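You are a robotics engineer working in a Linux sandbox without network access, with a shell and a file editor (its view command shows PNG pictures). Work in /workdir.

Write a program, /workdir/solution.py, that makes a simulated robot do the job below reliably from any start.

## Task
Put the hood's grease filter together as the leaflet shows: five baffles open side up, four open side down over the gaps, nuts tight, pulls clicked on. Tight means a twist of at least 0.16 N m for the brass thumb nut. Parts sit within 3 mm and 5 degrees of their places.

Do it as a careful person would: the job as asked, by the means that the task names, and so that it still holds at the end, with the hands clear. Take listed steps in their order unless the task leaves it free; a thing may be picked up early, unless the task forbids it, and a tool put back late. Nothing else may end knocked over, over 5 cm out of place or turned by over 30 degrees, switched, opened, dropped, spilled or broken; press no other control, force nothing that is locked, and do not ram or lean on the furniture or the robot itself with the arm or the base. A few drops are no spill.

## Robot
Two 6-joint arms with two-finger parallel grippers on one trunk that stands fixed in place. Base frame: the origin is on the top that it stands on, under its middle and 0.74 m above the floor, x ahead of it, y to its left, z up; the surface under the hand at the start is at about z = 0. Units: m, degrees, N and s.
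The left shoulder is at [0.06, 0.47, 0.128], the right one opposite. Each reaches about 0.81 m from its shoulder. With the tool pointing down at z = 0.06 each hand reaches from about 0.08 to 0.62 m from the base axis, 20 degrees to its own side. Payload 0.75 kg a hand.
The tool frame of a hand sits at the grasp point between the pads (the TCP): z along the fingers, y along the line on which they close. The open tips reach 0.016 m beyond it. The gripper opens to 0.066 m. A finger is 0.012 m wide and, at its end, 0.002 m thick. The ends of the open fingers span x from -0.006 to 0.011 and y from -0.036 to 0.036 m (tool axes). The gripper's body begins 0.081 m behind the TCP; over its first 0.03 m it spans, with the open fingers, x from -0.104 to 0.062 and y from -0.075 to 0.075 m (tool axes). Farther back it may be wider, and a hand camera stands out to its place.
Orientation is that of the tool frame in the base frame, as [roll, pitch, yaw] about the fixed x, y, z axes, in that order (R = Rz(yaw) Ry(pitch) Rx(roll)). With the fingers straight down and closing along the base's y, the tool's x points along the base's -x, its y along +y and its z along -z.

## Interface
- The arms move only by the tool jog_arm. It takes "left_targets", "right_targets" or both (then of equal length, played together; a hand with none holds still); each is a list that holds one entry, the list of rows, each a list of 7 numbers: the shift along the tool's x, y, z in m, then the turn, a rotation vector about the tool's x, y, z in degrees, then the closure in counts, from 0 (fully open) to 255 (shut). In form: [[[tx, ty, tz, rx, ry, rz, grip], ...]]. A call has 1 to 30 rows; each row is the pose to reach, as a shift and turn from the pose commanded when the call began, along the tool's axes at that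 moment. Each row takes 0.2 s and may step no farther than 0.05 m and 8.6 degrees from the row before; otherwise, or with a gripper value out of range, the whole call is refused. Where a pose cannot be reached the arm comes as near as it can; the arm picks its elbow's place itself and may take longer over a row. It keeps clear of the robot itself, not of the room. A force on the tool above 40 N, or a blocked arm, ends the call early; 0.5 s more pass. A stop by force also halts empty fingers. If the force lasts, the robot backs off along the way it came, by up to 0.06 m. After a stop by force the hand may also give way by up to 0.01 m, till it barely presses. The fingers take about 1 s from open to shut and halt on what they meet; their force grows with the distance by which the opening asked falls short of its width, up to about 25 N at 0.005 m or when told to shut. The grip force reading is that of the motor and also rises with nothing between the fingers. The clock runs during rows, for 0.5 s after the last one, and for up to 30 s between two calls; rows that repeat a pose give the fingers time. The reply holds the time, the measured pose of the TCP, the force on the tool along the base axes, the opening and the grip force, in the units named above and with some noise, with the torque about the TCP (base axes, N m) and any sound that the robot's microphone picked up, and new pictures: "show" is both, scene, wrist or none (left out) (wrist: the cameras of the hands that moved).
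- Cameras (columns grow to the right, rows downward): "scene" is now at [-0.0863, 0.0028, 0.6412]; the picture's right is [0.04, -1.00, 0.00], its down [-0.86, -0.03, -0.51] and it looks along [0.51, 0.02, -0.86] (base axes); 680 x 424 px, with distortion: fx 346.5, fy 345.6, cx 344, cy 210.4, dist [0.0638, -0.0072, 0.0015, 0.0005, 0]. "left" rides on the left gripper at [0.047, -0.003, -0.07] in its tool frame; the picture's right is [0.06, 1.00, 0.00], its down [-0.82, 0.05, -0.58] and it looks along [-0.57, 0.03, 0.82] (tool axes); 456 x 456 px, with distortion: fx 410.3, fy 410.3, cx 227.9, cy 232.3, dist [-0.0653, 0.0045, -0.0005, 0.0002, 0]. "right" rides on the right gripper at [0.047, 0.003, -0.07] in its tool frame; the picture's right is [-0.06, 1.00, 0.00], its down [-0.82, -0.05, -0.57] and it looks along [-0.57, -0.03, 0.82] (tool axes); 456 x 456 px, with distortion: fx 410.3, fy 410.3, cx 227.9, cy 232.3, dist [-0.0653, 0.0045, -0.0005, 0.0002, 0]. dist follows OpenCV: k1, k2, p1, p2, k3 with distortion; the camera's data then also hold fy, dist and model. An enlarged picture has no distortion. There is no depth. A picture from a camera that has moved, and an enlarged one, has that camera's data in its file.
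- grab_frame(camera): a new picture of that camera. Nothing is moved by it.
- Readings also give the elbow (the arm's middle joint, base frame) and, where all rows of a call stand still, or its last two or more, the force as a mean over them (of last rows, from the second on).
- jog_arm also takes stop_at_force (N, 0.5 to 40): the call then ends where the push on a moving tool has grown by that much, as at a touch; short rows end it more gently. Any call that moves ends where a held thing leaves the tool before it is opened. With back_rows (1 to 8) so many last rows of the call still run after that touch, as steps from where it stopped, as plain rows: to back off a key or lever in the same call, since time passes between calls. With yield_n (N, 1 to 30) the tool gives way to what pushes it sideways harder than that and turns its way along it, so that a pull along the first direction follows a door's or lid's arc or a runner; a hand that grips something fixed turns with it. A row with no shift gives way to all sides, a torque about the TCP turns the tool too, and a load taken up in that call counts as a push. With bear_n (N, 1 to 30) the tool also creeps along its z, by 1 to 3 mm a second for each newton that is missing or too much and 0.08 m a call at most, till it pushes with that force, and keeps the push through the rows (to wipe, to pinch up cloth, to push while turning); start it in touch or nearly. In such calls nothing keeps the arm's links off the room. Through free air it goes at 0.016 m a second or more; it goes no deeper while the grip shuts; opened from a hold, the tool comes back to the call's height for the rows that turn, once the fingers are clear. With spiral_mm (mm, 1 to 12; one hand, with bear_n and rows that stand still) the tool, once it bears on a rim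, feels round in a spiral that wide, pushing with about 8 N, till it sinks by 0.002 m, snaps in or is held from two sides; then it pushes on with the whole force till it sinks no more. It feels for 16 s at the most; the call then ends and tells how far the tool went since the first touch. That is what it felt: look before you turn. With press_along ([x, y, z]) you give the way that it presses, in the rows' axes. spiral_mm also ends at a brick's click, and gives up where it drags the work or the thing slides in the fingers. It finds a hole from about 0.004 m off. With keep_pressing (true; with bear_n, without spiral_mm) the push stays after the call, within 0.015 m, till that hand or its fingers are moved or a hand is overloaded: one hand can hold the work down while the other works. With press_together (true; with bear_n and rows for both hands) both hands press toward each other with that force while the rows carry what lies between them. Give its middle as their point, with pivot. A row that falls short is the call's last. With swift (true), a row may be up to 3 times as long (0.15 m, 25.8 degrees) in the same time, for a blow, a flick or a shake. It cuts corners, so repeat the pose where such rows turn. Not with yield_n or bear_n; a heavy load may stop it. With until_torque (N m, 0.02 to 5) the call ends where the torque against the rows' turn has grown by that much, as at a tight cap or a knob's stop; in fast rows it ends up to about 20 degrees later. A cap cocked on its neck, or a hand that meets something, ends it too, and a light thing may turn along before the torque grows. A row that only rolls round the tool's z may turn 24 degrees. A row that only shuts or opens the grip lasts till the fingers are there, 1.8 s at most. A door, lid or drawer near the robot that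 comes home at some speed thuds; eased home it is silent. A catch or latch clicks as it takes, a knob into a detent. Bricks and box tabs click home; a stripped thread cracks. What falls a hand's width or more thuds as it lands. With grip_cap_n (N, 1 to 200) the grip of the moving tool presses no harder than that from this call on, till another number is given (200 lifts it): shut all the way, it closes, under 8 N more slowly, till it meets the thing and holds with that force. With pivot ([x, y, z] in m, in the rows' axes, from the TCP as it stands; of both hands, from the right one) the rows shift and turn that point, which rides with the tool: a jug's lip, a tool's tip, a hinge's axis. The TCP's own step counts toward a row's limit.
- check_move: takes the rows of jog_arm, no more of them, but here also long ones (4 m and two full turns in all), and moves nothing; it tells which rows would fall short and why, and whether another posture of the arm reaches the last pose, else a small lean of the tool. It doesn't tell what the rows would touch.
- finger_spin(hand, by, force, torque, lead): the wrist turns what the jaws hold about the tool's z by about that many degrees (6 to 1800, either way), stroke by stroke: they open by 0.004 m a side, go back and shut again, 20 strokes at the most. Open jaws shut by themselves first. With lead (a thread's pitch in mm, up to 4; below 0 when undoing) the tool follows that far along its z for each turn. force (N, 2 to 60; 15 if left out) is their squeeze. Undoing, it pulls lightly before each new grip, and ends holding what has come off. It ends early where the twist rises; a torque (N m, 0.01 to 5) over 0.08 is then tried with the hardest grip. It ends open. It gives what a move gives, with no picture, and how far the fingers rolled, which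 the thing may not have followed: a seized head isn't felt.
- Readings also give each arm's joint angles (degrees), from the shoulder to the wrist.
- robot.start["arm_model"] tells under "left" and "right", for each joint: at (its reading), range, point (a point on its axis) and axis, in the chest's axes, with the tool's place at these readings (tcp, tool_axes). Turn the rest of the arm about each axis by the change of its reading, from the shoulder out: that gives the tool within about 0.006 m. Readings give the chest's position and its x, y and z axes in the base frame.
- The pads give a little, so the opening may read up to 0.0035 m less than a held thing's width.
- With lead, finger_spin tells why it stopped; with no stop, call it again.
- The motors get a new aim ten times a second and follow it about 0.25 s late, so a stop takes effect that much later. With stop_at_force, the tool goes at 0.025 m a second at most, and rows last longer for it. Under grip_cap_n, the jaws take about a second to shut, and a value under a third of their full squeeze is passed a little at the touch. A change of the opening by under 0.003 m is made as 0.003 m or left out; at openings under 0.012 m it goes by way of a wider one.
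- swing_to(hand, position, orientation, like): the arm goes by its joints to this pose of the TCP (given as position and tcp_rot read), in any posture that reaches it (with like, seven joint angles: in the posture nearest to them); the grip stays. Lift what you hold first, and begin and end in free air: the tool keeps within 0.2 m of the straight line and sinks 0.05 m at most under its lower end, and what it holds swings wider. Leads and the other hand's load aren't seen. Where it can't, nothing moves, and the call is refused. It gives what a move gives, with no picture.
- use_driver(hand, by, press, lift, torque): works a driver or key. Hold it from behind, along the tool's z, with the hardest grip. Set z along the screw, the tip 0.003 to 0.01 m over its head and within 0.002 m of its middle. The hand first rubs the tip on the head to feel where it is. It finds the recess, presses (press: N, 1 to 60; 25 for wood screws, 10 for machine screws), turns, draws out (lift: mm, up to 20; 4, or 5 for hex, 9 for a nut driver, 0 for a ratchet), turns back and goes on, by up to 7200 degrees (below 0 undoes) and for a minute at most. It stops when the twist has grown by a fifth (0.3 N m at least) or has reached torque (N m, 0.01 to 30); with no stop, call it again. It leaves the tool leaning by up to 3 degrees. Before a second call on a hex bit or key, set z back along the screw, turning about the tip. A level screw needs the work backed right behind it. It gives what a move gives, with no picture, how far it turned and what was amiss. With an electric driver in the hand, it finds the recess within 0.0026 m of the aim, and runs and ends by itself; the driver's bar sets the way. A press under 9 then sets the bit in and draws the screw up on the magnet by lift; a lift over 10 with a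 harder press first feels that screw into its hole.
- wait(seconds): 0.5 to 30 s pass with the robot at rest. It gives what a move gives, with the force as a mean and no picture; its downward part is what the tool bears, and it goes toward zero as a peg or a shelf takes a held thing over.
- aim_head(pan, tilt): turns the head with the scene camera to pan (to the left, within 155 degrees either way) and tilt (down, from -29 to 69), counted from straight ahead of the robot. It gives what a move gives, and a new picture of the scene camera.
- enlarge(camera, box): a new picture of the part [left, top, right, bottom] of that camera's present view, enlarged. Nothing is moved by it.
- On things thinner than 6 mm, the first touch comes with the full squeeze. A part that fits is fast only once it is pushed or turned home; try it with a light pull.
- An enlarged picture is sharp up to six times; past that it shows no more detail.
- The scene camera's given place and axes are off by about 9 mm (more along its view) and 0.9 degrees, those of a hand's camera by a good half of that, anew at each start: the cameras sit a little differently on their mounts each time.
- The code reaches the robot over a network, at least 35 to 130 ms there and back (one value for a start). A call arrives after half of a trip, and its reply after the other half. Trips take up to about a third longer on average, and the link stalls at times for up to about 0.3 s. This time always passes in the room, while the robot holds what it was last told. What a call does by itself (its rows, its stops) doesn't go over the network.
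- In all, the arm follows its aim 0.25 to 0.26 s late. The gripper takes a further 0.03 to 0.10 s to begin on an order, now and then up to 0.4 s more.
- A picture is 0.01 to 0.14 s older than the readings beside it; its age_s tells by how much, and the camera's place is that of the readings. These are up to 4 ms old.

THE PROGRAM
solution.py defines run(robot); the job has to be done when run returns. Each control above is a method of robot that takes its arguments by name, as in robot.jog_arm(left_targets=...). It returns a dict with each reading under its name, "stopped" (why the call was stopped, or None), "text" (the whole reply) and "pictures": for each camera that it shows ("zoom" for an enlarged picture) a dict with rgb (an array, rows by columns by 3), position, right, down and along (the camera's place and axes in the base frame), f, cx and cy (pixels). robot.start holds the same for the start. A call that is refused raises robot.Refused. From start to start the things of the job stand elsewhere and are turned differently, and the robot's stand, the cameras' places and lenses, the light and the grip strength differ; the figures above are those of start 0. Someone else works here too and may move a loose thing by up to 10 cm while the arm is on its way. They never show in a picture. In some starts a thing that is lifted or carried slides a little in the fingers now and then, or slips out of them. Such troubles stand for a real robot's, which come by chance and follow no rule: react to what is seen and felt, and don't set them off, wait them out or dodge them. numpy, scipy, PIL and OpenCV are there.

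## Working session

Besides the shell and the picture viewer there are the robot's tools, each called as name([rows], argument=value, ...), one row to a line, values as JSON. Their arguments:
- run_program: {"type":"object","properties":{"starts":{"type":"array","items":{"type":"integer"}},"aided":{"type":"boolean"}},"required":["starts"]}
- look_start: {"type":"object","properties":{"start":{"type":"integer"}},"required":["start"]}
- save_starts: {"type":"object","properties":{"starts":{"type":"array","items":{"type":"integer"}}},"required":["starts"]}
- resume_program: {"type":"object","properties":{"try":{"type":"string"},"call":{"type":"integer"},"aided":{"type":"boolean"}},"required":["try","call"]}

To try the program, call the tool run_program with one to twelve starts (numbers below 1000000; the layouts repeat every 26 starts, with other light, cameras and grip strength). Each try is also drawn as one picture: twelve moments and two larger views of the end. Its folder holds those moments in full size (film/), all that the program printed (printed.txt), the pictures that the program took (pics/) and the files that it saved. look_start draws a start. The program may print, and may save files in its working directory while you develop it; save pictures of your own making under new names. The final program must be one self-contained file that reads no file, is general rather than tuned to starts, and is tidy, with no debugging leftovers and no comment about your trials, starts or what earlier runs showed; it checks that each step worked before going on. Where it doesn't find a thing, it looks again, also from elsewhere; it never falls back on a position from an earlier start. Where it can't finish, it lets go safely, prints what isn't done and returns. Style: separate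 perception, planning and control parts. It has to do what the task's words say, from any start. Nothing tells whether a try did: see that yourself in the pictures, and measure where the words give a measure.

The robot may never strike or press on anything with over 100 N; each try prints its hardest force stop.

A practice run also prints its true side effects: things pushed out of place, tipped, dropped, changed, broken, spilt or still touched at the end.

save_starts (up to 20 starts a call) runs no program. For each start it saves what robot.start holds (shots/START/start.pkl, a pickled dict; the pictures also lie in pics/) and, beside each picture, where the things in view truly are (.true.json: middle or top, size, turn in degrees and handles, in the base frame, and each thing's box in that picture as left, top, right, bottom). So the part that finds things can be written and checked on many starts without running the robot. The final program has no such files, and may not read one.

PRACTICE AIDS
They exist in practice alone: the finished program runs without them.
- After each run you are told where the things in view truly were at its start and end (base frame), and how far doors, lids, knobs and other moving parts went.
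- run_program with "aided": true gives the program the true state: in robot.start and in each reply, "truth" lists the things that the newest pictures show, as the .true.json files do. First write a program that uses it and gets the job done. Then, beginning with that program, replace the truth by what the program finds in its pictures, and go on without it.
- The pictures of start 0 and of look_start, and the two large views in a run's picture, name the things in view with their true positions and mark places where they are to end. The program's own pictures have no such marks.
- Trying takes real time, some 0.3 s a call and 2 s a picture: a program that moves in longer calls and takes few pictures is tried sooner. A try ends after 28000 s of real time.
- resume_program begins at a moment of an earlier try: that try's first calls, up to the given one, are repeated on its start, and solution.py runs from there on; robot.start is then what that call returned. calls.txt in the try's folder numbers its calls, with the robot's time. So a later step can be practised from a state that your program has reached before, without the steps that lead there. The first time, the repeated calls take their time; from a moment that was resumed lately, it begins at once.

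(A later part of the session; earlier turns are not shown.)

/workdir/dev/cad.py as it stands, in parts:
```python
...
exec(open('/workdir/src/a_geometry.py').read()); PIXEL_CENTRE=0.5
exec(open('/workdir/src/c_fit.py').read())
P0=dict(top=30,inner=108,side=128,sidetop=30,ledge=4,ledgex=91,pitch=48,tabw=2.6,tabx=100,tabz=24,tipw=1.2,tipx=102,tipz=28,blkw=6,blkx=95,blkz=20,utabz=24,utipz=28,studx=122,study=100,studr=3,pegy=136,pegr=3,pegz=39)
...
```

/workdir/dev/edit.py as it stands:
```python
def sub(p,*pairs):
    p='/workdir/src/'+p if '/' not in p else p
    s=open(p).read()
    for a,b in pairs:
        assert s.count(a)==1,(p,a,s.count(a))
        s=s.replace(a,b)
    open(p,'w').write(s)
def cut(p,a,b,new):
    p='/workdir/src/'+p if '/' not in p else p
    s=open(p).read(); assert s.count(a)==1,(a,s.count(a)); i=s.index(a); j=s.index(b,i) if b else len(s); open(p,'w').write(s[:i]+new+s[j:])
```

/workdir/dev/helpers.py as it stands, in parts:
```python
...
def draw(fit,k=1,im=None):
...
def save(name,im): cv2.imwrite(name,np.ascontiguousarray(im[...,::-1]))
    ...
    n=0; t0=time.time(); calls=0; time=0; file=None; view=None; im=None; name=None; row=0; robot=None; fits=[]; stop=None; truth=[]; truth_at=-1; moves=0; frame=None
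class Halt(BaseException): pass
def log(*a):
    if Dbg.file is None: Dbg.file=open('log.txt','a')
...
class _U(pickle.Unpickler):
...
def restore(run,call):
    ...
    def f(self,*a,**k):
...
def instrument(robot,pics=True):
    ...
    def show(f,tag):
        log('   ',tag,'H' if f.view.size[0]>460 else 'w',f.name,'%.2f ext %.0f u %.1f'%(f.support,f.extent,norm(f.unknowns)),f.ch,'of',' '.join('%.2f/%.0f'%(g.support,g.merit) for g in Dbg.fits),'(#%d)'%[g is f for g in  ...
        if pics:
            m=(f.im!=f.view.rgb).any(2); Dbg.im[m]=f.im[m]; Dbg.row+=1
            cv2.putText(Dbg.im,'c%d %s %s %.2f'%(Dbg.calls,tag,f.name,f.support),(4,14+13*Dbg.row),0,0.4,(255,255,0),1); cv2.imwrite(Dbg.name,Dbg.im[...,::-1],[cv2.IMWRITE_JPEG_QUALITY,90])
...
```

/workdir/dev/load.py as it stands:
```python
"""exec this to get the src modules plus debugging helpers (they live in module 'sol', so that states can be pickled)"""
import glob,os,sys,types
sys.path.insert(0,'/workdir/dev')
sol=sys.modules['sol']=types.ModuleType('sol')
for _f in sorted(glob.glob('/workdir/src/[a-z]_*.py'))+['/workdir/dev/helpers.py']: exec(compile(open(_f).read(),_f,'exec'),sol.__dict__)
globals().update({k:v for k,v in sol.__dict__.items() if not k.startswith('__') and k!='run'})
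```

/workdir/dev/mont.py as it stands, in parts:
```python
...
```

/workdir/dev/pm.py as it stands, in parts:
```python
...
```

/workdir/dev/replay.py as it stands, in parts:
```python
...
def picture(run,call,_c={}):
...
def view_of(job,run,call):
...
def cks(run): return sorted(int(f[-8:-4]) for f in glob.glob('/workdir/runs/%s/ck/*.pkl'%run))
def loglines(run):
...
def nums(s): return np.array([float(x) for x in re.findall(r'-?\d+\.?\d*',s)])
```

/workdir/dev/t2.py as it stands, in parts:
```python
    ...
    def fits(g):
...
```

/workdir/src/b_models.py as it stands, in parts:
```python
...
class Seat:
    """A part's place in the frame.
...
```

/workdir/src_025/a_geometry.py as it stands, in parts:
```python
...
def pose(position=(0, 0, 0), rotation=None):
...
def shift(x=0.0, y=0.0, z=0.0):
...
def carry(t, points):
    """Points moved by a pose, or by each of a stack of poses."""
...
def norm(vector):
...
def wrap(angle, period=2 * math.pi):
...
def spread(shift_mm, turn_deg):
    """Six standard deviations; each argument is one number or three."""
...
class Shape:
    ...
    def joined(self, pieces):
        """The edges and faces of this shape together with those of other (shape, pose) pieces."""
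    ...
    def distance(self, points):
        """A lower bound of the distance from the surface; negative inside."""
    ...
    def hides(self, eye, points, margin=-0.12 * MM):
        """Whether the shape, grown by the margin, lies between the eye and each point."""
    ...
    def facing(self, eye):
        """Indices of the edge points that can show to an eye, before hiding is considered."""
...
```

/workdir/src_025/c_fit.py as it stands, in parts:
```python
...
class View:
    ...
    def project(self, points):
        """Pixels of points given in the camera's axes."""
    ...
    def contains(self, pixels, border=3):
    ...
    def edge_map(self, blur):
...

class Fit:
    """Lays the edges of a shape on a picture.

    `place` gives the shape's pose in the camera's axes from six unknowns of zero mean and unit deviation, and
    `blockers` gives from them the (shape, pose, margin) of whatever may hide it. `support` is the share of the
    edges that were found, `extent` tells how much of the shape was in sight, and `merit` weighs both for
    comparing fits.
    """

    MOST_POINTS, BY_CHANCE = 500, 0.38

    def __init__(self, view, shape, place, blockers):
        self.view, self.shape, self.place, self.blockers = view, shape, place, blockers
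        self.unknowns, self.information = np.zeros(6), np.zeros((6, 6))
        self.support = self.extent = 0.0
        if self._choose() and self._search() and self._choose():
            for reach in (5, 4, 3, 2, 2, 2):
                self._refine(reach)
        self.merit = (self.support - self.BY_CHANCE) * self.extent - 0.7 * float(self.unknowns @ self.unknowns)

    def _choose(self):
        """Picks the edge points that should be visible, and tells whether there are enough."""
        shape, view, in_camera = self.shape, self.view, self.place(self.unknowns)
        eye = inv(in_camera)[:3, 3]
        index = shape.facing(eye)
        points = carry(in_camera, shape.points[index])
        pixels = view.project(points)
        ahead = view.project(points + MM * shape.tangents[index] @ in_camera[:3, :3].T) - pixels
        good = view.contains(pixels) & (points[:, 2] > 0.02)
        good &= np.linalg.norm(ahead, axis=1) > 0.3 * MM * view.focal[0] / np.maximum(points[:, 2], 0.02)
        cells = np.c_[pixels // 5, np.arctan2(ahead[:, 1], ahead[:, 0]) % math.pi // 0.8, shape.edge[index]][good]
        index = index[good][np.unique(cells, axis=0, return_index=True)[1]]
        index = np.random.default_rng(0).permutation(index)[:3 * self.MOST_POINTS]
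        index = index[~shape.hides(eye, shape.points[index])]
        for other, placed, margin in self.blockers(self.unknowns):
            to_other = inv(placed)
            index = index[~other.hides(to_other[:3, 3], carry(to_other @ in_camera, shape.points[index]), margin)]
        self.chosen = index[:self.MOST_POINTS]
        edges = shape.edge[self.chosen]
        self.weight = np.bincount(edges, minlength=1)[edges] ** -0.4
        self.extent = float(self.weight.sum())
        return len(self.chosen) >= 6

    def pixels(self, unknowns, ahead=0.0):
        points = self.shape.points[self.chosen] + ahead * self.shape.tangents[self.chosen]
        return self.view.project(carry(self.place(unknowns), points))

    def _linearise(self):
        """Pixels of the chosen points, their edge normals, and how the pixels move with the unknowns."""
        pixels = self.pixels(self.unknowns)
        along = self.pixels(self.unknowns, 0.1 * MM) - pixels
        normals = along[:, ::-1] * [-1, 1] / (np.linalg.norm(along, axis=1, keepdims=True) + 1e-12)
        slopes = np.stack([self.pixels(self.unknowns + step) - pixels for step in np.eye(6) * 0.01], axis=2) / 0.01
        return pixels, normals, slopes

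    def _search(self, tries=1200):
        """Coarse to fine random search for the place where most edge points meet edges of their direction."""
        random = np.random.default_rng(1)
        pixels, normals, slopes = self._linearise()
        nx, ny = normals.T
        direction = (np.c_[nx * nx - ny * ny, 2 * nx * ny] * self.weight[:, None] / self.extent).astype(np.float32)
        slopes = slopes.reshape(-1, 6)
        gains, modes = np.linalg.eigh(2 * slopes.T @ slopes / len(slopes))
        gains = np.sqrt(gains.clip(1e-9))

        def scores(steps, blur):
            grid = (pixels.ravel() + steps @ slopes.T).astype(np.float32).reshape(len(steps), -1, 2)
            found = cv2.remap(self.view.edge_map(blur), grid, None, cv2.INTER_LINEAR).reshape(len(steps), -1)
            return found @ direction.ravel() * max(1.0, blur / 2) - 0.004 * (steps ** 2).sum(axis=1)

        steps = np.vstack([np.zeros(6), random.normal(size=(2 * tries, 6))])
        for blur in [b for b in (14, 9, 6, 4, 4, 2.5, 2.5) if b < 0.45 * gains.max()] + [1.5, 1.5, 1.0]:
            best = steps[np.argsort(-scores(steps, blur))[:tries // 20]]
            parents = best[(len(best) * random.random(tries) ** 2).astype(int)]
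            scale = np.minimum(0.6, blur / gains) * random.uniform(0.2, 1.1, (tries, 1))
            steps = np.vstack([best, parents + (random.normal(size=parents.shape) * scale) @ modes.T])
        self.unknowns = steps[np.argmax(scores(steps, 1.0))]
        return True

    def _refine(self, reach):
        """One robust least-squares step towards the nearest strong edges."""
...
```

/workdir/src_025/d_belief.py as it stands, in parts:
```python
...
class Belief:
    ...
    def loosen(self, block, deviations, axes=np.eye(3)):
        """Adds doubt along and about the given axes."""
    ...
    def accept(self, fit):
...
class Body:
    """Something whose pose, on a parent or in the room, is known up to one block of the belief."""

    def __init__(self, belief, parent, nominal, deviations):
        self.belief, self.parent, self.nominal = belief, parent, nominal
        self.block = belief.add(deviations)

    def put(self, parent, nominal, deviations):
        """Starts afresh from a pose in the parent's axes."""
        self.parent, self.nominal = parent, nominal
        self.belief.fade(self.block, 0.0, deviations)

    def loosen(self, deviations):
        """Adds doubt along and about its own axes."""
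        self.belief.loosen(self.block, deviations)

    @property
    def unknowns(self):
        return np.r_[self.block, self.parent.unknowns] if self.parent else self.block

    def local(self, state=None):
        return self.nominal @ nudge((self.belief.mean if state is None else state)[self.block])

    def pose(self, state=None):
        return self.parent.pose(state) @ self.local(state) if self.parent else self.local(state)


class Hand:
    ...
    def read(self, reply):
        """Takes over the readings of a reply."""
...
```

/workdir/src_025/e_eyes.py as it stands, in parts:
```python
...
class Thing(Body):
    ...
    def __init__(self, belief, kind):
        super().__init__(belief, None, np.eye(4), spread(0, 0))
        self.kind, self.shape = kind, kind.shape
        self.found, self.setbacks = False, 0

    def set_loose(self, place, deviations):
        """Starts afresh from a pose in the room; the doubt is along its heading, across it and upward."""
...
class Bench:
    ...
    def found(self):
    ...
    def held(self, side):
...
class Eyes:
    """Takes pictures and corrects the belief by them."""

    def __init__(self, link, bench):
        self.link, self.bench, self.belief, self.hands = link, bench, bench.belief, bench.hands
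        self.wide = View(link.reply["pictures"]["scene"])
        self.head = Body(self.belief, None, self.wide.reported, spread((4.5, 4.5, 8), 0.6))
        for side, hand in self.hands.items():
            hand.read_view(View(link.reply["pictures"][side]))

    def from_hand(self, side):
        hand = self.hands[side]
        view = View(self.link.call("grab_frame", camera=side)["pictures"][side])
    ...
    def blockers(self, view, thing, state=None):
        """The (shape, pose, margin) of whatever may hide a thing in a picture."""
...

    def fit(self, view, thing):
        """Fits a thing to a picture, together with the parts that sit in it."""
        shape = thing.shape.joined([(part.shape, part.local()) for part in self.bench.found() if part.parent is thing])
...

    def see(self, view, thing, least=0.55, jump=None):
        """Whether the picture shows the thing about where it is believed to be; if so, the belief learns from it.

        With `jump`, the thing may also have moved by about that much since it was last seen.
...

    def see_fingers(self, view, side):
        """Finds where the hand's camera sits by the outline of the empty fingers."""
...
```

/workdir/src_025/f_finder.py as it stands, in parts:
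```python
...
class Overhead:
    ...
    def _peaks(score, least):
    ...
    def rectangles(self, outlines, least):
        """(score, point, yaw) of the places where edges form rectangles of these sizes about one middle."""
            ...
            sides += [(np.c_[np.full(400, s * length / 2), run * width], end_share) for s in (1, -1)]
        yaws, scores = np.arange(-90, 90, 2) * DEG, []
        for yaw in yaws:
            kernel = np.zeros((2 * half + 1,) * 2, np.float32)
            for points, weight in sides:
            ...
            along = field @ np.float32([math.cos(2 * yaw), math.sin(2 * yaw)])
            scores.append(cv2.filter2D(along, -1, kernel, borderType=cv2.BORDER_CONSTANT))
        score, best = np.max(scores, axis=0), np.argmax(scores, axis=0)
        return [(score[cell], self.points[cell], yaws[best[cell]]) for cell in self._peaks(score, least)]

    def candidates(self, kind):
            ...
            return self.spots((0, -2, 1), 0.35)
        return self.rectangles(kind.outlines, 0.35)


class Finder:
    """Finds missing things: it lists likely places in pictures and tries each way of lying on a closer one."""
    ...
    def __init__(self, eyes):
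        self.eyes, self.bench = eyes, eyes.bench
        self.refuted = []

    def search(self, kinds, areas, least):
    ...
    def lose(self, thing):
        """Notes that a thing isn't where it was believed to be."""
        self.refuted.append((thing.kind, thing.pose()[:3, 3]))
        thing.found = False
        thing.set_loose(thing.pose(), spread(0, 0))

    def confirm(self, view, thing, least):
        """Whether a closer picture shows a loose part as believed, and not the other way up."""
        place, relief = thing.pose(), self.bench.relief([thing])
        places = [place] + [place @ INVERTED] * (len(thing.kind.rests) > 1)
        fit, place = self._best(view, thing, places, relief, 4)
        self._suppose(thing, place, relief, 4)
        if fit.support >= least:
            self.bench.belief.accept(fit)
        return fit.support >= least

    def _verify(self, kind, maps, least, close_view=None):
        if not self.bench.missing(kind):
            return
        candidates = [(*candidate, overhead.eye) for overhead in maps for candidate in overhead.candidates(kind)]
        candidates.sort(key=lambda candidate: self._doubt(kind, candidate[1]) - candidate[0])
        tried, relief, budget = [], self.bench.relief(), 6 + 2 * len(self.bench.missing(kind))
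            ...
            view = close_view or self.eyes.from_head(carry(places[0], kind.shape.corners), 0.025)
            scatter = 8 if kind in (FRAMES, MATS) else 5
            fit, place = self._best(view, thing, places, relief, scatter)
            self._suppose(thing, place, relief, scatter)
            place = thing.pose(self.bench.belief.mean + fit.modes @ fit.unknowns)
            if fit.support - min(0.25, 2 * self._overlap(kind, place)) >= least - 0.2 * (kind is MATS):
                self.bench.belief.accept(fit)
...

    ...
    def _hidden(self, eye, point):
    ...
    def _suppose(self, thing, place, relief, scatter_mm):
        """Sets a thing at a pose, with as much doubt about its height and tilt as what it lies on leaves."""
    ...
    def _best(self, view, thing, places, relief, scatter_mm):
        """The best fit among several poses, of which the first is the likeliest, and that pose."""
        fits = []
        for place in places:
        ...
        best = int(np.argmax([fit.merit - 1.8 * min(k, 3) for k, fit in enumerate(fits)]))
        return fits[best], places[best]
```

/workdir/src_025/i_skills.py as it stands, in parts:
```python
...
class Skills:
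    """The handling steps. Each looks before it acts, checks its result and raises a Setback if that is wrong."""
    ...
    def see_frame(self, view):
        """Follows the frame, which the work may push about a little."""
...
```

```bash
cd /workdir/dev; cat > /tmp/e2.py <<'EOF'
from edit import *
# ---------- fitting
cut('c_fit.py','class Fit:','    def pixels(self, unknowns','''class Fit:
    """Lays the edges of a shape on a picture.

    `place` gives the shape's pose in the camera's axes from six unknowns of zero mean and unit deviation, and
    `blockers` gives from them the (shape, pose, margin) of whatever may hide it. `support` is the share of the
    edges that were found, `extent` tells how much of the shape was in sight, and `merit` weighs both for
    comparing fits. It is `pinned` if the edges that run across the shape's length were found too.
    """

    MOST_POINTS, BY_CHANCE = 500, 0.38

    def __init__(self, view, shape, place, blockers):
        self.view, self.shape, self.place, self.blockers = view, shape, place, blockers
        self.unknowns, self.information = np.zeros(6), np.zeros((6, 6))
        self.support, self.extent, self.pinned = 0.0, 0.0, False
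        if self._choose() and self._search() and self._choose():
            for reach in (5, 4, 3, 2, 2, 2):
                self._refine(reach)
            across = self.weight * (np.abs(shape.tangents[self.chosen, 0]) < 0.7)
            self.pinned = across.sum() > 5 and self.found @ across > 0.6 * across.sum()
        self.merit = (self.support - self.BY_CHANCE) * self.extent - 0.7 * float(self.unknowns @ self.unknowns)
        self.expected, self.fitted = place(np.zeros(6)), place(self.unknowns)

    def _in_picture(self, in_camera):
        """The edge points that face the camera and lie in its picture, their pixels and their directions there."""
        shape, view = self.shape, self.view
        index = shape.facing(inv(in_camera)[:3, 3])
        points = carry(in_camera, shape.points[index])
        pixels = view.project(points)
        ahead = view.project(points + MM * shape.tangents[index] @ in_camera[:3, :3].T) - pixels
        good = view.contains(pixels) & (points[:, 2] > 0.02)
        good &= np.linalg.norm(ahead, axis=1) > 0.3 * MM * view.focal[0] / np.maximum(points[:, 2], 0.02)
        return index[good], pixels[good], np.arctan2(ahead[good, 1], ahead[good, 0])

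    def _unhidden(self, in_camera, index):
        """Which of these edge points are hidden neither by the shape itself nor by anything else."""
        points = self.shape.points[index]
        shown = ~self.shape.hides(inv(in_camera)[:3, 3], points)
        for other, placed, margin in self.in_the_way:
            to_other = inv(placed)
            shown[shown] = ~other.hides(to_other[:3, 3], carry(to_other @ in_camera, points[shown]), margin)
        return shown

    def _choose(self):
        """Picks the edge points that should be visible, and tells whether there are enough."""
        in_camera, self.in_the_way = self.place(self.unknowns), self.blockers(self.unknowns)
        index, pixels, angles = self._in_picture(in_camera)
        cells = np.c_[pixels // 5, angles % math.pi // 0.8, self.shape.edge[index]]
        index = index[np.unique(cells, axis=0, return_index=True)[1]]
        index = np.random.default_rng(0).permutation(index)[:3 * self.MOST_POINTS]
        self.chosen = index[self._unhidden(in_camera, index)][:self.MOST_POINTS]
        edges = self.shape.edge[self.chosen]
        self.weight = np.bincount(edges, minlength=1)[edges] ** -0.4
        self.extent = float(self.weight.sum())
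        return len(self.chosen) >= 6

    def best_slide(self):
        """How far along its length from the expected pose the shape matches the picture best."""
        weights, scores = np.bincount(self.shape.edge)[self.shape.edge] ** -0.4, []
        for coarse in np.arange(-64, 65, 8) * MM:
            in_camera = self.fitted @ shift(coarse)
            index, _, angles = self._in_picture(in_camera)
            shown = self._unhidden(in_camera, index)
            index, angles = index[shown], angles[shown]
            for fine in np.arange(-4, 4, 0.5) * MM if len(index) else ():
                pixels = self.view.project(carry(in_camera @ shift(fine), self.shape.points[index]))
                field = cv2.remap(self.view.edge_map(1.0), pixels[None].astype(np.float32), None, cv2.INTER_LINEAR)[0]
                strength = -field[:, 0] * np.cos(2 * angles) - field[:, 1] * np.sin(2 * angles)
                score = weights[index] @ ((strength - 0.3) * self.view.contains(pixels))
                scores.append((score - abs(coarse + fine) / (30 * MM), coarse + fine))
        return max(scores, default=(0, 0))[1] + (inv(self.expected) @ self.fitted)[0, 3]

''')
# ---------- eyes
sub('e_eyes.py',
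('''        self.found, self.setbacks = False, 0
''','''        self.found, self.pinned, self.setbacks = False, False, 0
'''))
cut('e_eyes.py','    def see(self, view, thing','    def see_fingers','''    def pin(self, view, thing, fit):
        """The fit of a long part whose ends don't show where they should, made anew wherever along it they do."""
        if not thing.kind.is_long or fit.pinned or fit.support < 0.35:
            return fit
        before = thing.nominal, self.belief.covariance.copy()
        thing.nominal = thing.local() @ shift(fit.best_slide()) @ inv(inv(thing.nominal) @ thing.local())
        thing.loosen(spread((1.5, 0, 0), 0))
        other = self.fit(view, thing)
        if other.pinned and other.merit > fit.merit + 2 * thing.pinned:
            return other
        thing.nominal, self.belief.covariance = before
        return fit

    def learn(self, thing, fit):
        self.belief.accept(fit)
        thing.pinned = thing.pinned or fit.pinned

    def see(self, view, thing, least=0.55, jump=None):
        """Whether the picture shows the thing about where it is believed to be; if so, the belief learns from it.

        With `jump`, the thing may also have moved by about that much since it was last seen, and a long part
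        any way along its length.
        """
        fit, before = self.fit(view, thing), (thing.nominal, self.belief.covariance.copy())
        if jump is not None and fit.extent > (45 if thing.kind is FRAMES else 0):
            unmoved = self.belief.covariance.copy()
            thing.loosen(jump * [not thing.kind.is_long, 1, 1, 1, 1, 1])
            other = self.fit(view, thing)
            if other.merit > fit.merit + 0.8 * math.sqrt(other.extent):
                fit = other
            else:
                self.belief.covariance = unmoved
            fit = self.pin(view, thing, fit)
        if fit.support >= least:
            self.learn(thing, fit)
        else:
            thing.nominal, self.belief.covariance = before
        return fit.support >= least

''')
# ---------- finder
sub('f_finder.py',
('''        yaws, scores = np.arange(-90, 90, 2) * DEG, []
        for yaw in yaws:
''','''        best, yaws = np.zeros((2, *self.seen.shape), np.float32)
        for yaw in np.arange(-90, 90, 2) * DEG:
'''),
('''            scores.append(cv2.filter2D(along, -1, kernel, borderType=cv2.BORDER_CONSTANT))
        score, best = np.max(scores, axis=0), np.argmax(scores, axis=0)
        return [(score[cell], self.points[cell], yaws[best[cell]]) for cell in self._peaks(score, least)]
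''','''            score = cv2.filter2D(along, -1, kernel, borderType=cv2.BORDER_CONSTANT)
            yaws[score > best] = yaw
            best = np.maximum(best, score)
        return [(best[cell], self.points[cell], float(yaws[cell])) for cell in self._peaks(best, least)]
'''),
('''        return self.rectangles(kind.outlines, 0.35)
''','''        period = math.pi / 2 if kind is FRAMES else math.pi
        return [(score, point, wrap(yaw, period)) for score, point, yaw in self.rectangles(kind.outlines, 0.35)]
'''),
('''        self.refuted = []
''','''        self.refuted, self.lost = [], []
'''),
('''        self.refuted.append((thing.kind, thing.pose()[:3, 3]))
        thing.found = False
        thing.set_loose(thing.pose(), spread(0, 0))
''','''        self.refuted.append((thing.kind, thing.pose()[:3, 3]))
        self.lost.append(thing)
        thing.found = thing.pinned = False
        thing.set_loose(thing.pose(), spread(0, 0))

    def neighbours(self, thing, reach):
        """The other loose parts that come within reach of a thing's middle."""
        return [other for other in self.bench.found() if other is not thing and other.kind.mass and not other.parent
                and other.shape.distance(carry(inv(other.pose()), [thing.pose()[:3, 3]]))[0] < reach]

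    def still_there(self, view, thing):
        """False, with the thing noted as lost, if it should show clearly in a picture and doesn't."""
        if self.eyes.see(view, thing, 0.42, spread((2, 2, 1), (1, 1, 1.5))):
            return True
        if self.eyes.fit(view, thing).extent < 25 or self._hidden(view.camera.pose()[:3, 3], thing.pose()[:3, 3]):
            return True
        self.lose(thing)
        return False
'''),
('''        fit, place = self._best(view, thing, places, relief, 4)
        self._suppose(thing, place, relief, 4)
        if fit.support >= least:
            self.bench.belief.accept(fit)
''','''        fit = self._best(view, thing, places, relief, 4)
        if fit.support >= least:
            self.eyes.learn(thing, fit)
'''),
('''            scatter = 8 if kind in (FRAMES, MATS) else 5
            fit, place = self._best(view, thing, places, relief, scatter)
            self._suppose(thing, place, relief, scatter)
''','''            fit = self._best(view, thing, places, relief, 8 if kind in (FRAMES, MATS) else 5)
'''),
('''                self.bench.belief.accept(fit)
                thing.found, relief''','''                self.eyes.learn(thing, fit)
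                thing.found, relief'''),
('''        """The best fit among several poses, of which the first is the likeliest, and that pose."""
''','''        """Sets a thing at the best of several poses, of which the first is the likeliest, and gives the fit there."""
'''),
('''        return fits[best], places[best]
''','''        self._suppose(thing, places[best], relief, scatter_mm)
        thing.pinned = False
        return self.eyes.pin(view, thing, fits[best])
'''),
)
EOF
PYTHONPATH=. python3 /tmp/e2.py; grep -n "pinned" ../src/*.py | wc -l
```

```text
9
```

```bash
cd /workdir/dev; cat > /tmp/e3.py <<'EOF'
from edit import *
sub('d_belief.py',('''    @property
    def unknowns(self):
        return np.r_[self.block, self.parent''','''    def slip(self, distance):
        """Moves it along its own x axis."""
        self.nominal = pose(self.local()[:3, 0] * distance) @ self.nominal

    @property
    def unknowns(self):
        return np.r_[self.block, self.parent'''))
sub('e_eyes.py',
('''        thing.nominal = thing.local() @ shift(fit.best_slide()) @ inv(inv(thing.nominal) @ thing.local())
''','''        thing.slip(fit.best_slide())
'''),
('''        fit, before = self.fit(view, thing), (thing.nominal, self.belief.covariance.copy())
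''','''        fit, nominal, covariance = self.fit(view, thing), thing.nominal, self.belief.covariance.copy()
'''),
('''            unmoved = self.belief.covariance.copy()
''',''),
('''self.belief.covariance = unmoved''','''self.belief.covariance = covariance.copy()'''),
('''            thing.nominal, self.belief.covariance = before
        return fit.support >= least''','''            thing.nominal, self.belief.covariance = nominal, covariance
        return fit.support >= least'''))
sub('/workdir/dev/helpers.py',('class Halt(BaseException): pass','class Halt(BaseException): pass\nThing.pinned=False; Seat.turns=0.0; Finder.lost=[]'),
("'%.2f ext %.0f u %.1f'%(f.support,f.extent,norm(f.unknowns))","'%.2f%s ext %.0f u %.1f'%(f.support,'P'*bool(f.pinned),f.extent,norm(f.unknowns))"))
EOF
PYTHONPATH=. python3 /tmp/e3.py; cat > t11.py <<'EOF'
exec(open('/workdir/dev/load.py').read()); exec(open('/workdir/dev/replay.py').read())
import sys,time
off=float(sys.argv[1])*MM; out=[]; t0=time.process_time(); n=0
for run in ['025_start%s'%s for s in sys.argv[2:]]:
    L=loglines(run); C=cks(run); P_=_pics(run)
    for c,nxt in zip(C,C[1:]+[10**6]):
        here=[t for n_,t in L if n_==c]
        if not any(t.startswith('MOVE seat') for t in here): continue
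        job=restore(run,c); side=next(s for s in SIDES if job.bench.held(s)); th=job.bench.held(side)
        if not th.kind.is_long: continue
        end=min([n_ for n_,t in L if c<n_<=nxt and t.startswith('open')]+[nxt])
        tr={n_:nums(t) for n_,t in L if c<n_<end and t.startswith('TRUTH')}
        th.slip(off); th.pinned=True; row=[]; hand=job.bench.hands[side]; hand.opening=th.kind.width
        for k in sorted(k for k in P_ if c<k<end and 'scene' not in P_[k])[:7]:
            v=view_of(job,run,k); job.skills.see_frame(v); before=th.nominal
            ok=job.eyes.see(v,th,0.5,Skills.SLIDE_IN_HAND); n+=1
            tag=('w' if v.side else 'H')+('' if ok else '!')+('*' if th.nominal is not before else '')
            if k in tr:
                err=((th.pose()[:3,3]-job.bench.frame.pose()[:3,3])*1000-tr[k][8:11])@th.pose()[:3,0]
                tag+='%.0f'%err; last=err
            row.append(tag)
        out.append(last); print(run[9:],c,th.kind.name[:6],'up' if th.pose()[2,2]>0 else 'dn',' '.join(row))
print('final |err|',np.percentile(np.abs(out),[50,90,100]).round(1),'cpu per look %.2f'%((time.process_time()-t0)/n))
EOF
(python3 t11.py 0 0 27 28 38 > /tmp/o0.txt &  python3 t11.py 7 0 27 28 38 > /tmp/o7.txt; wait); paste -d'|' <(cut -c1-60 /tmp/o0.txt | awk '{printf "%-60s\n",$0}') <(cut -d' ' -f5- /tmp/o7.txt)
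```

```text
0 92 baffle up w*1 w H-0 w1 w0 w0 w1                        |w*3 w H1 w2 w1 w1 w2
0 149 baffle up w-1 w H-1 w-0 w-1 w-1 w-0                   |w5 w H5 w5 w5 w4 w4
0 176 baffle up w-0 w H-0 w0 w0                             |w6 w H5 w*1 w1
0 212 baffle up w3 w* H-0 w-0 w-0 w-0 w-1                   |w10 w* H1 w0 w0 w0 w-0
0 262 baffle up w2 w H1 w1 w1 w1                            |w*1 w H1 w1 w1 w*2
0 287 baffle dn w1 w H1 w0 w1                               |w*0 w H0 w0 w1
0 308 baffle dn w-0 w H0 w-0 w0                             |w6 w H6 w5 w5
0 329 baffle dn w2 w H-0 w1 w1 w1 w1                        |w*2 w H-0 w-0 w0 w0 w0
0 368 baffle dn w0 w H-0 w0 w-0 w0                          |w7 w H6 w6 w6 w7
0 394 clamp  up w-1 w H-0 w-1 w-1 w-1 w0                    |up w6 w H*-0 w-1 w-1 w-0 w0
0 422 clamp  up w-1 w H-0 w0 w0 w0 w0                       |up w5 w H*-0 w1 w0 w1 w0
0 465 clamp  up w1 w H0 w0 w0 w0 w-0                        |up w*0 w H0 w0 w0 w-0 w-0
0 506 clamp  up w1 w H0 w0 w0 w0 w*-2                       |up w*0 w H-0 w-0 w-0 w-0 w-0
0 557 clamp  up w1 w H0 w0 w0 w-0 w-0                       |up w*1 w H-0 w-0 w0 w-0 w-1
27 86 baffle up w-14 w H*1 w1 w1 w1 w1                      |w*3 w H1 w1 w1 w1 w0
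27 114 baffle up w-0 w H-0 w-1 w-1 w-1 w-1                  |w*-1 w H1 w0 w-0 w-0 w-0
27 163 baffle up w1 w H1 w-0 w-0 w-0                        |w*0 w H-0 w-0 w-0 w-0
27 199 baffle up w1 w H-1 w-0 w-1                           |w*0 w H-1 w0 w-1
27 234 baffle up w1 w H0 w-1 w-1 w-0 w-0                    |w*0 w H-0 w-1 w-1 w-1 w-1
27 269 baffle dn w-1 w H-0 w0 w1 w0 w-0                     |w6 w H7 w7 w7 w7 w7
27 296 baffle dn w1 w H1 w1 w1 w1                           |w8 w H7 w7 w7 w7
27 332 baffle dn w0 w H1 w1 w1 w1 w2                        |w*-0 w H1 w1 w1 w1 w2
27 375 baffle dn w0 w H1 w1 w1                              |w7 w H7 w7 w7
27 396 clamp  up w0 w H-0 w-0 w-0 w-0 w-1                   |up w7 w H*-0 w-0 w-0 w-0 w-1
27 424 clamp  up w-0 w H-1 w-1 w0 w-1 w-1                   |up w*-1 w H-1 w-1 w0 w-1 w-1
28 83 baffle up w-16 w H*-1 w-0 w-0 w-0 w-0                 |w-10 w H-8 w-7 w-7 w-7 w-7
28 112 baffle up w1 w H-1 w-1 w-1 w-0 w*1                   |w8 w H5 w*0 w0 w1 w*2
28 139 baffle up w0 w H-0 w-1 w-1 w-0 w-0                   |w7 w H6 w6 w5 w5 w4
28 177 baffle up w2 w H2 w2 w1 w1 w                         |w*3 w H2 w2 w1 w1 w
28 236 baffle up w2 w H1 w0 w0 w-0 w0                       |w9 w H9 w9 w9 w*-1 w-0
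28 263 baffle dn w-1 w H-0 w-1 w-0                          |w6 w H5 w5 w5
28 284 baffle dn w0 w H0 w-0 w1 w1                          |w7 w H7 w6 w7 w6
28 307 baffle dn w0 w H0 w-0 w0 w-0                         |w7 w H7 w5 w6 w6
28 331 baffle dn w0 w H0 w1 w1 w1 w1                        |w7 w H7 w7 w7 w8 w8
28 358 clamp  up w0 w H0 w0 w0 w-0                          |up w7 w H*0 w0 w0 w-0
28 383 clamp  up                                            |up 
28 405 clamp  up w1 w H1 w0 w0 w-0 w0                       |up w7 w H*1 w0 w0 w-0 w0
28 448 clamp  up w0 w H1 w1 w1 w0 w1                        |up w7 w H*0 w0 w0 w-0 w0
38 93 baffle up w1 w H1 w1 w1 w1                            |w*0 w H1 w1 w1 w1
38 116 baffle up w1 w H0 w1 w1 w1                           |w*3 w H0 w1 w0 w0
38 140 baffle up w0 w H0 w0 w0                              |w7 w H6 w*-0 w0
38 174 baffle up w4 w H3 w3 w2 w3 w2                        |w*2 w H0 w0 w0 w1 w0
38 225 baffle up w3 w H1 w1 w1 w-0 w1                       |w*3 w H1 w1 w1 w-0 w0
38 270 baffle dn w-0 w H0 w0 w1 w1 w0                       |w6 w* H-4 w-4 w-4 w-3 w-4
38 297 baffle dn w-0 w H0 w0 w0 w1 w1                       |w6 w H6 w5 w5 w5 w5
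38 324 baffle dn w0 w H0 w-0 w-0                            |w*0 w H0 w-0 w-0
38 346 baffle dn w-0 w H0 w-0 w1 w0                         |w6 w H6 w5 w6 w5
38 371 clamp  up w-1 w H-1 w-0 w-0 w-1 w-1                  |up w5 w H*-1 w-0 w-1 w-1 w-1
38 399 clamp  up w0 w H-0 w0 w1 w1 w1                       |up w7 w H*0 w0 w2 w2 w2
final |err| [0.5 1.2 2. ] cpu per look 0.71                 |7.8] cpu per look 0.74
```

```bash
cd /workdir/dev; cat > t12.py <<'EOF'
exec(open('/workdir/dev/load.py').read()); exec(open('/workdir/dev/replay.py').read())
import sys,time
from mont import mont
def share(f):
    a=f.weight*(np.abs(f.shape.tangents[f.chosen,0])<0.7); return '%.2f/%.0f s%.2f m%.1f'%(f.found@a/max(a.sum(),1e-6),a.sum(),f.support,f.merit) if f.support else '-'
ims=[]
for arg in sys.argv[2:]:
    s,c=arg.split(':'); c=int(c); run='025_start'+s; P_=_pics(run)
    job=restore(run,c); side=next(s for s in SIDES if job.bench.held(s)); th=job.bench.held(side); B=job.bench.belief; job.bench.hands[side].opening=th.kind.width
    for k in sorted(k for k in P_ if c<k and 'scene' not in P_[k])[:3]:
        v=view_of(job,run,k); job.skills.see_frame(v); n0,c0=th.nominal,B.covariance.copy()
        th.slip(float(sys.argv[1])*MM); f=job.eyes.fit(v,th); d=f.best_slide(); a=draw(f); th.slip(d); th.loosen(spread((1.5,0,0),0)); g=job.eyes.fit(v,th); b=draw(g)
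        print(arg,k,'w' if v.side else 'H',share(f),'-> %.1f'%(d*1000),share(g))
        th.nominal,B.covariance=n0,c0; job.eyes.see(v,th,0.5,Skills.SLIDE_IN_HAND)
        if len(ims)<6: ims.append(a[:424,:] if v.side is None else a[:424])
save('/workdir/a.png',np.vstack([np.hstack(ims[:3]),np.hstack(ims[3:6])]))
EOF
python3 t12.py 7 0:149 0:308 0:368 27:269 27:296 28:83 28:263 28:307 38:270 38:297
```

```text
0:149 151 w 0.39/12 s0.60 m16.8 -> -8.3 0.87/14 s0.68 m24.1
0:149 153 w 0.24/13 s0.67 m25.6 -> -6.5 0.76/14 s0.77 m35.1
0:149 154 H 0.44/29 s0.65 m16.8 -> -6.9 0.81/26 s0.83 m28.4
0:308 310 w 0.15/12 s0.54 m5.9 -> -7.1 0.91/12 s0.88 m19.2
0:308 312 w 0.12/12 s0.53 m5.8 -> -21.0 0.37/3 s0.65 m7.5
0:308 313 H 0.28/27 s0.50 m5.8 -> -7.9 0.92/28 s0.84 m28.4
0:368 370 w 0.07/12 s0.54 m6.0 -> -7.5 0.63/1 s0.84 m10.6
0:368 372 w 0.02/3 s0.66 m8.3 -> -7.4 0.00/0 s0.88 m11.2
0:368 373 H 0.60/27 s0.64 m7.0 -> -7.3 0.91/27 s0.89 m28.9
27:269 271 w 0.11/12 s0.53 m5.8 -> -45.4 0.00/0 s0.86 m11.0
27:269 273 w 0.15/12 s0.58 m8.0 -> -5.9 0.91/12 s0.93 m21.1
27:269 274 H 0.71/26 s0.82 m19.9 -> -7.3 0.97/28 s0.97 m31.1
27:296 298 w 0.01/3 s0.66 m7.7 -> -8.0 0.00/0 s0.89 m10.6
27:296 300 w 0.02/3 s0.73 m9.3 -> -8.5 0.00/0 s0.93 m11.4
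27:296 301 H 0.39/27 s0.62 m7.4 -> -6.8 0.93/27 s0.91 m28.4
28:83 85 w 0.03/10 s0.57 m13.0 -> 8.2 0.00/0 s0.68 m17.2
28:83 87 w 0.08/8 s0.63 m20.3 -> 15.0 0.00/0 s0.76 m25.0
28:83 88 H 0.37/28 s0.61 m15.0 -> 7.3 0.85/27 s0.87 m30.9
28:263 265 w 0.00/0 s0.88 m9.8 -> 1.5 0.00/0 s0.89 m9.9
28:263 267 w 0.00/0 s0.88 m10.0 -> 1.0 0.00/0 s0.86 m9.5
28:263 268 H 0.34/28 s0.59 m3.7 -> -7.1 0.85/29 s0.88 m25.9
28:307 309 w 0.00/0 s0.89 m9.9 -> 1.0 0.00/0 s0.84 m9.3
28:307 311 w 0.00/0 s0.87 m9.7 -> 1.0 0.00/0 s0.87 m9.5
28:307 312 H 0.66/28 s0.73 m12.0 -> -7.7 0.95/28 s0.94 m29.8
38:270 272 w 0.16/12 s0.50 m4.1 -> -7.5 0.87/12 s0.82 m15.6
38:270 274 w 0.08/12 s0.55 m6.6 -> -28.5 0.65/3 s0.75 m10.3
38:270 275 H 0.60/28 s0.68 m16.7 -> -7.4 0.95/30 s0.94 m30.8
38:297 299 w 0.09/12 s0.55 m6.2 -> -7.5 0.89/12 s0.90 m19.8
38:297 301 w 0.11/12 s0.59 m7.8 -> -17.0 0.68/12 s0.71 m11.2
38:297 302 H 0.68/29 s0.77 m17.8 -> -6.5 0.91/28 s0.90 m28.7Traceback (most recent call last):
  File "/workdir/dev/t12.py", line 16, in <module>
    save('/workdir/a.png',np.vstack([np.hstack(ims[:3]),np.hstack(ims[3:6])]))
                                     ~~~~~~~~~^^^^^^^^^
    return _nx.concatenate(arrs, 1, dtype=dtype, casting=casting)
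           ~~~~~~~~~~~~~~~^^^^^^^^^^^^^^^^^^^^^^^^^^^^^^^^^^^^^^^
ValueError: all the input array dimensions except for the concatenation axis must match exactly, but along dimension 0, the array at index 0 has size 424 and the array at index 2 has size 423
```

View /workdir/a.png

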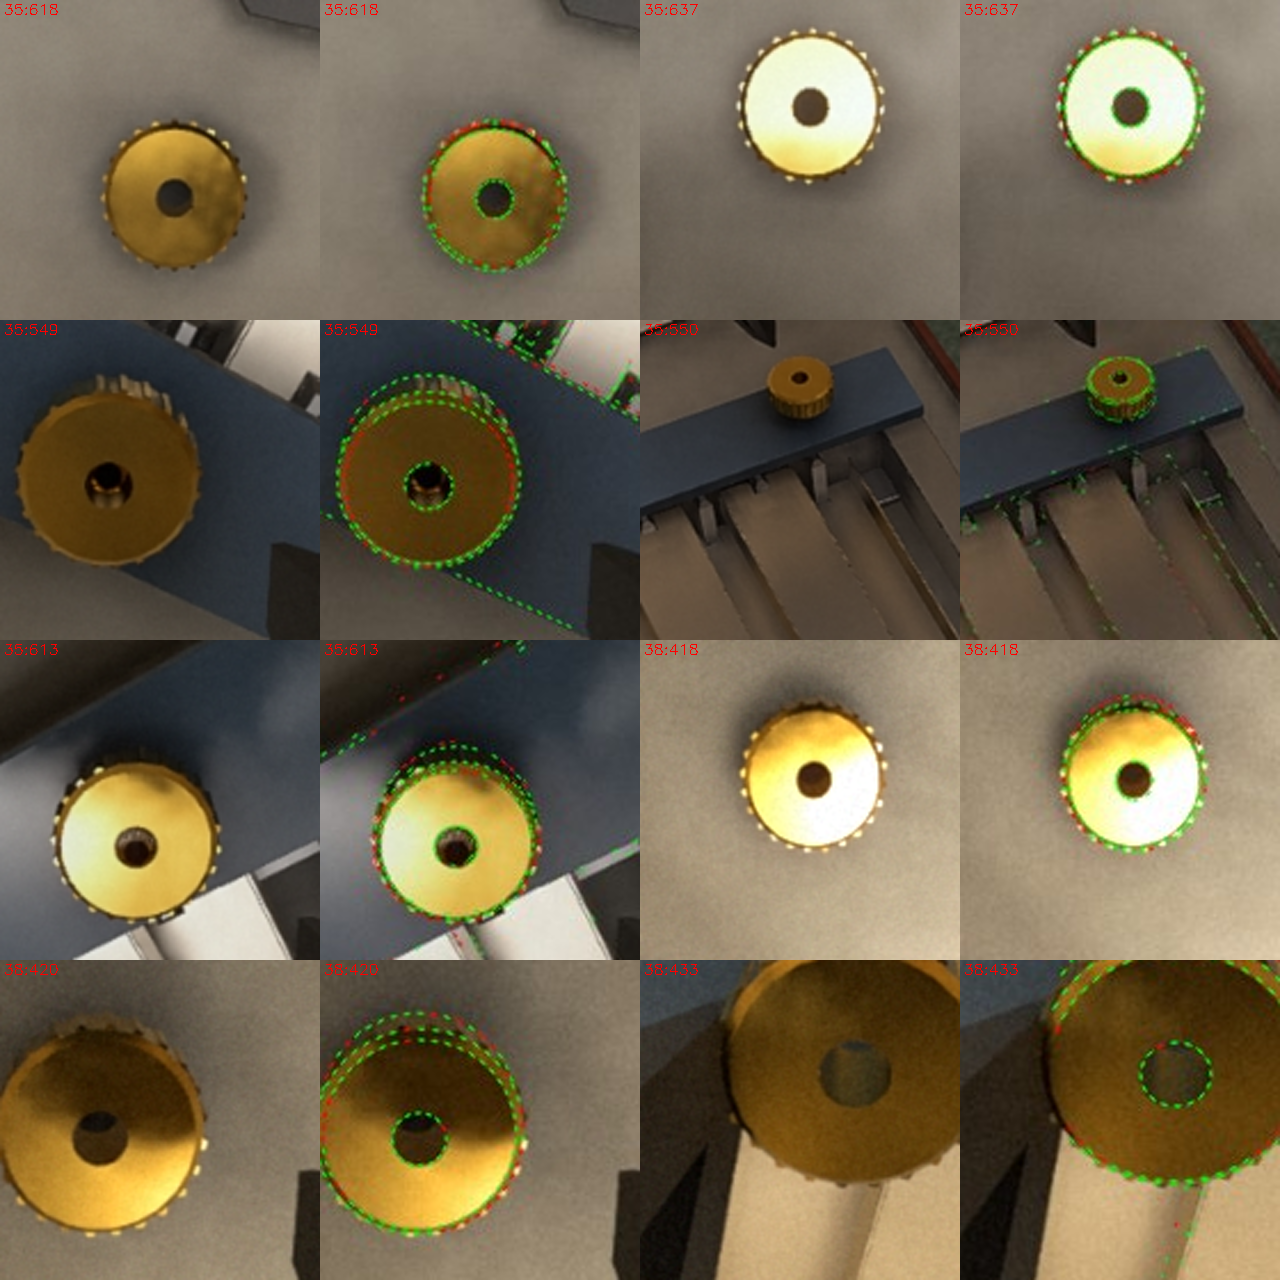

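```bash
cd /workdir/dev; cat > /tmp/e4.py <<'EOF'
from edit import *
sub('c_fit.py',
('''comparing fits. It is `pinned` if the edges that run across the shape's length were found too.''',
 '''comparing fits. `pinned` is the support of the edges that run across the shape's length, if enough of them show.'''),
('self.support, self.extent, self.pinned = 0.0, 0.0, False','self.support = self.extent = self.pinned = 0.0'),
('self.pinned = across.sum() > 5 and self.found @ across > 0.6 * across.sum()','self.pinned = self.found @ across / across.sum() if across.sum() > 5 else 0.0'))
cut('e_eyes.py','    def fit(self, view, thing):','    def see_fingers','''    def fit(self, view, thing, doubt=np.zeros(6), slip=0.0):
        """Fits a thing to a picture, together with the parts that sit in it.

        For this fit alone, the thing is supposed to have slipped along its length and to be in more doubt.
        """
        before = thing.nominal, self.belief.covariance.copy()
        thing.slip(slip)
        thing.loosen(doubt)
        shape = thing.shape.joined([(part.shape, part.local()) for part in self.bench.found() if part.parent is thing])
        fit = self.belief.fit(view, view.camera, thing, shape, functools.partial(self.blockers, view, thing))
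        fit.supposed, fit.doubt = (thing.nominal, self.belief.covariance), doubt
        thing.nominal, self.belief.covariance = before
        return fit

    def pin(self, view, thing, fit):
        """The fit of a long part whose ends don't show where they should, made anew wherever along it they do."""
        if not thing.kind.is_long or fit.pinned > 0.8 or fit.support < 0.35:
            return fit
        other = self.fit(view, thing, fit.doubt + spread((1.5, 0, 0), 0), fit.best_slide())
        other.merit -= 2 * thing.pinned
        return other if other.pinned > self.PINNED and other.merit > fit.merit else fit

    def learn(self, thing, fit):
        thing.nominal, self.belief.covariance = fit.supposed
        self.belief.accept(fit)
        thing.pinned = thing.pinned or fit.pinned > self.PINNED

    def see(self, view, thing, least=0.55, jump=None):
        """Whether the picture shows the thing about where it is believed to be; if so, the belief learns from it.

        With `jump`, the thing may also have moved by about that much since it was last seen, and a long part
        any way along its length.
        """
        fit = self.fit(view, thing)
        if jump is not None:
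            fit = self.pin(view, thing, fit)
            if fit.support < 0.85 and fit.extent > (45 if thing.kind is FRAMES else 0):
                other = self.fit(view, thing, jump * [not thing.kind.is_long, 1, 1, 1, 1, 1])
                if other.merit > fit.merit + 0.8 * math.sqrt(other.extent):
                    fit = self.pin(view, thing, other)
        if fit.support >= least:
            self.learn(thing, fit)
        return fit.support >= least

''')
sub('e_eyes.py',('''    """Takes pictures and corrects the belief by them."""
''','''    """Takes pictures and corrects the belief by them."""

    PINNED = 0.7
'''))
sub('/workdir/dev/helpers.py',("'%.2f%s ext %.0f u %.1f'%(f.support,'P'*bool(f.pinned),f.extent,norm(f.unknowns))","'%.2f%s ext %.0f u %.1f'%(f.support,'/p%.2f'%f.pinned*(f.name in('baffle','bar')),f.extent,norm(f.unknowns))"))
sub('f_finder.py',('''            place = thing.pose(self.bench.belief.mean + fit.modes @ fit.unknowns)
''','''            place = view.camera.pose() @ fit.fitted
'''))
EOF
PYTHONPATH=. python3 /tmp/e4.py; sed -i "s/('\*' if th.nominal is not before else '')/('*' if norm(th.nominal-before)>0 else '')/" t11.py
(python3 t11.py -4 0 27 28 38 > /tmp/o0.txt &  python3 t11.py 7 0 27 28 38 > /tmp/o7.txt; wait); paste -d'|' <(cut -c1-60 /tmp/o0.txt | awk '{printf "%-60s\n",$0}') <(cut -d' ' -f5- /tmp/o7.txt) | grep -v clamp; grep "CK real" ../runs/025_start28/log.txt | tail -1
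```

```text
0 92 baffle up w*2 w H1 w2 w1 w1 w2                         |w*3 w H1 w2 w1 w1 w2
0 149 baffle up w-5 w H*-0 w-0 w-1 w-1 w-0                  |w*-2 w H-1 w-1 w-1 w-1 w*1
0 176 baffle up w*-1 w H-0 w-0 w0                           |w*-1 w H-0 w-0 w0
0 212 baffle up w*0 w H*-1 w-1 w-1 w-1 w-1                  |w10 w* H1 w0 w0 w0 w-0
0 262 baffle up w-1 w H0 w-0 w0 w0                          |w*1 w H1 w1 w1 w1
0 287 baffle dn w*0 w H0 w0 w1                              |w*0 w H0 w0 w1
0 308 baffle dn w*-0 w H0 w-0 w0                            |w*-0 w H0 w-0 w0
0 329 baffle dn w*2 w H-0 w1 w1 w0 w1                       |w*2 w H-0 w-0 w0 w0 w0
0 368 baffle dn w-4 w H-1 w-1 w-1 w-1                       |w7 w H*0 w0 w-0 w0
27 86 baffle up w-18 w H*-0 w0 w0 w1 w0                     |w*3 w H1 w1 w1 w1 w*-7
27 114 baffle up w-3 w H-1 w-1 w-2 w-1 w-2                  |w*-1 w H1 w0 w*-5 w-5 w-4
27 163 baffle up w-2 w H-1 w-1 w-1 w-1                      |w*0 w H-0 w-0 w-0 w-0
27 199 baffle up w-2 w H-2 w-1 w-1                          |w*0 w H-1 w0 w-1
27 234 baffle up w*-0 w H-0 w*-1 w-1 w-0 w-1                |w*0 w H-0 w*-1 w-1 w-1 w-1
27 269 baffle dn w-5 w* H-0 w0 w1 w1 w0                     |w6 w* H-0 w0 w1 w1 w0
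27 296 baffle dn w-3 w H-0 w0 w0 w0                         |w8 w H*1 w1 w1 w1
27 332 baffle dn w*-0 w H1 w1 w1 w1 w2                      |w*-0 w H1 w1 w1 w1 w2
27 375 baffle dn w-4 w H-0 w0 w0                            |w7 w H*1 w1 w1
28 83 baffle up w-20 w H*-1 w-0 w-0 w-0 w-0                 |w-10 w H*-1 w-0 w-1 w-1 w-0
28 112 baffle up w-2 w H-2 w-2 w-2 w-1 w-1                  |w*-0 w H-1 w-1 w-1 w-0 w-1
28 139 baffle up w-3 w H-1 w-1 w-1 w-1 w-1                  |w*-1 w H-0 w-1 w-1 w-0 w-0
28 177 baffle up w-1 w H0 w0 w-0 w-0 w                      |w*1 w H0 w1 w0 w0 w
28 236 baffle up w-1 w H-0 w-0 w-1 w-1 w-1                  |w*1 w H0 w-0 w-0 w-0 w-0
28 263 baffle dn w-5 w H-1 w-1 w-1                          |w6 w H*-0 w-1 w-0
28 284 baffle dn w-4 w H-1 w-1 w-0 w-0                      |w7 w H*0 w-0 w0 w0
28 307 baffle dn w-4 w H-0 w-1 w-1 w-1                      |w7 w H*0 w-0 w0 w-0
28 331 baffle dn w-4 w H-1 w-1 w-1 w-1 w-1                  |w7 w H*0 w1 w1 w1 w1
38 93 baffle up w*0 w H1 w1 w1 w1                           |w*0 w H1 w1 w1 w1
38 116 baffle up w-2 w H-1 w-0 w-0 w-0                      |w*0 w H0 w1 w1 w1
38 140 baffle up w*-0 w H0 w-0 w0                           |w*-0 w H0 w-0 w0
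38 174 baffle up w1 w H0 w0 w*-3 w-2 w-2                    |w*3 w H*-1 w*2 w*-1 w-0 w-1
38 225 baffle up w0 w H0 w0 w0 w-1 w-0                      |w*3 w H1 w1 w1 w-0 w0
38 270 baffle dn w-4 w H-0 w-0 w0 w0 w-0                    |w*-1 w H0 w0 w1 w1 w0
38 297 baffle dn w*-0 w H-0 w0 w0 w1 w1                     |w*-0 w H-0 w0 w0 w1 w1
38 324 baffle dn w*0 w H0 w-0 w-0                           |w*0 w H0 w-0 w-0
38 346 baffle dn w*-0 w H0 w-0 w1 w0                        |w*-0 w H0 w-0 w1 w0
final |err| [0.5 1.5 2.4] cpu per look 0.70                 |7.4] cpu per look 0.72
[602 806s] CK real 1816 cpu 101 open [3, 2]
```

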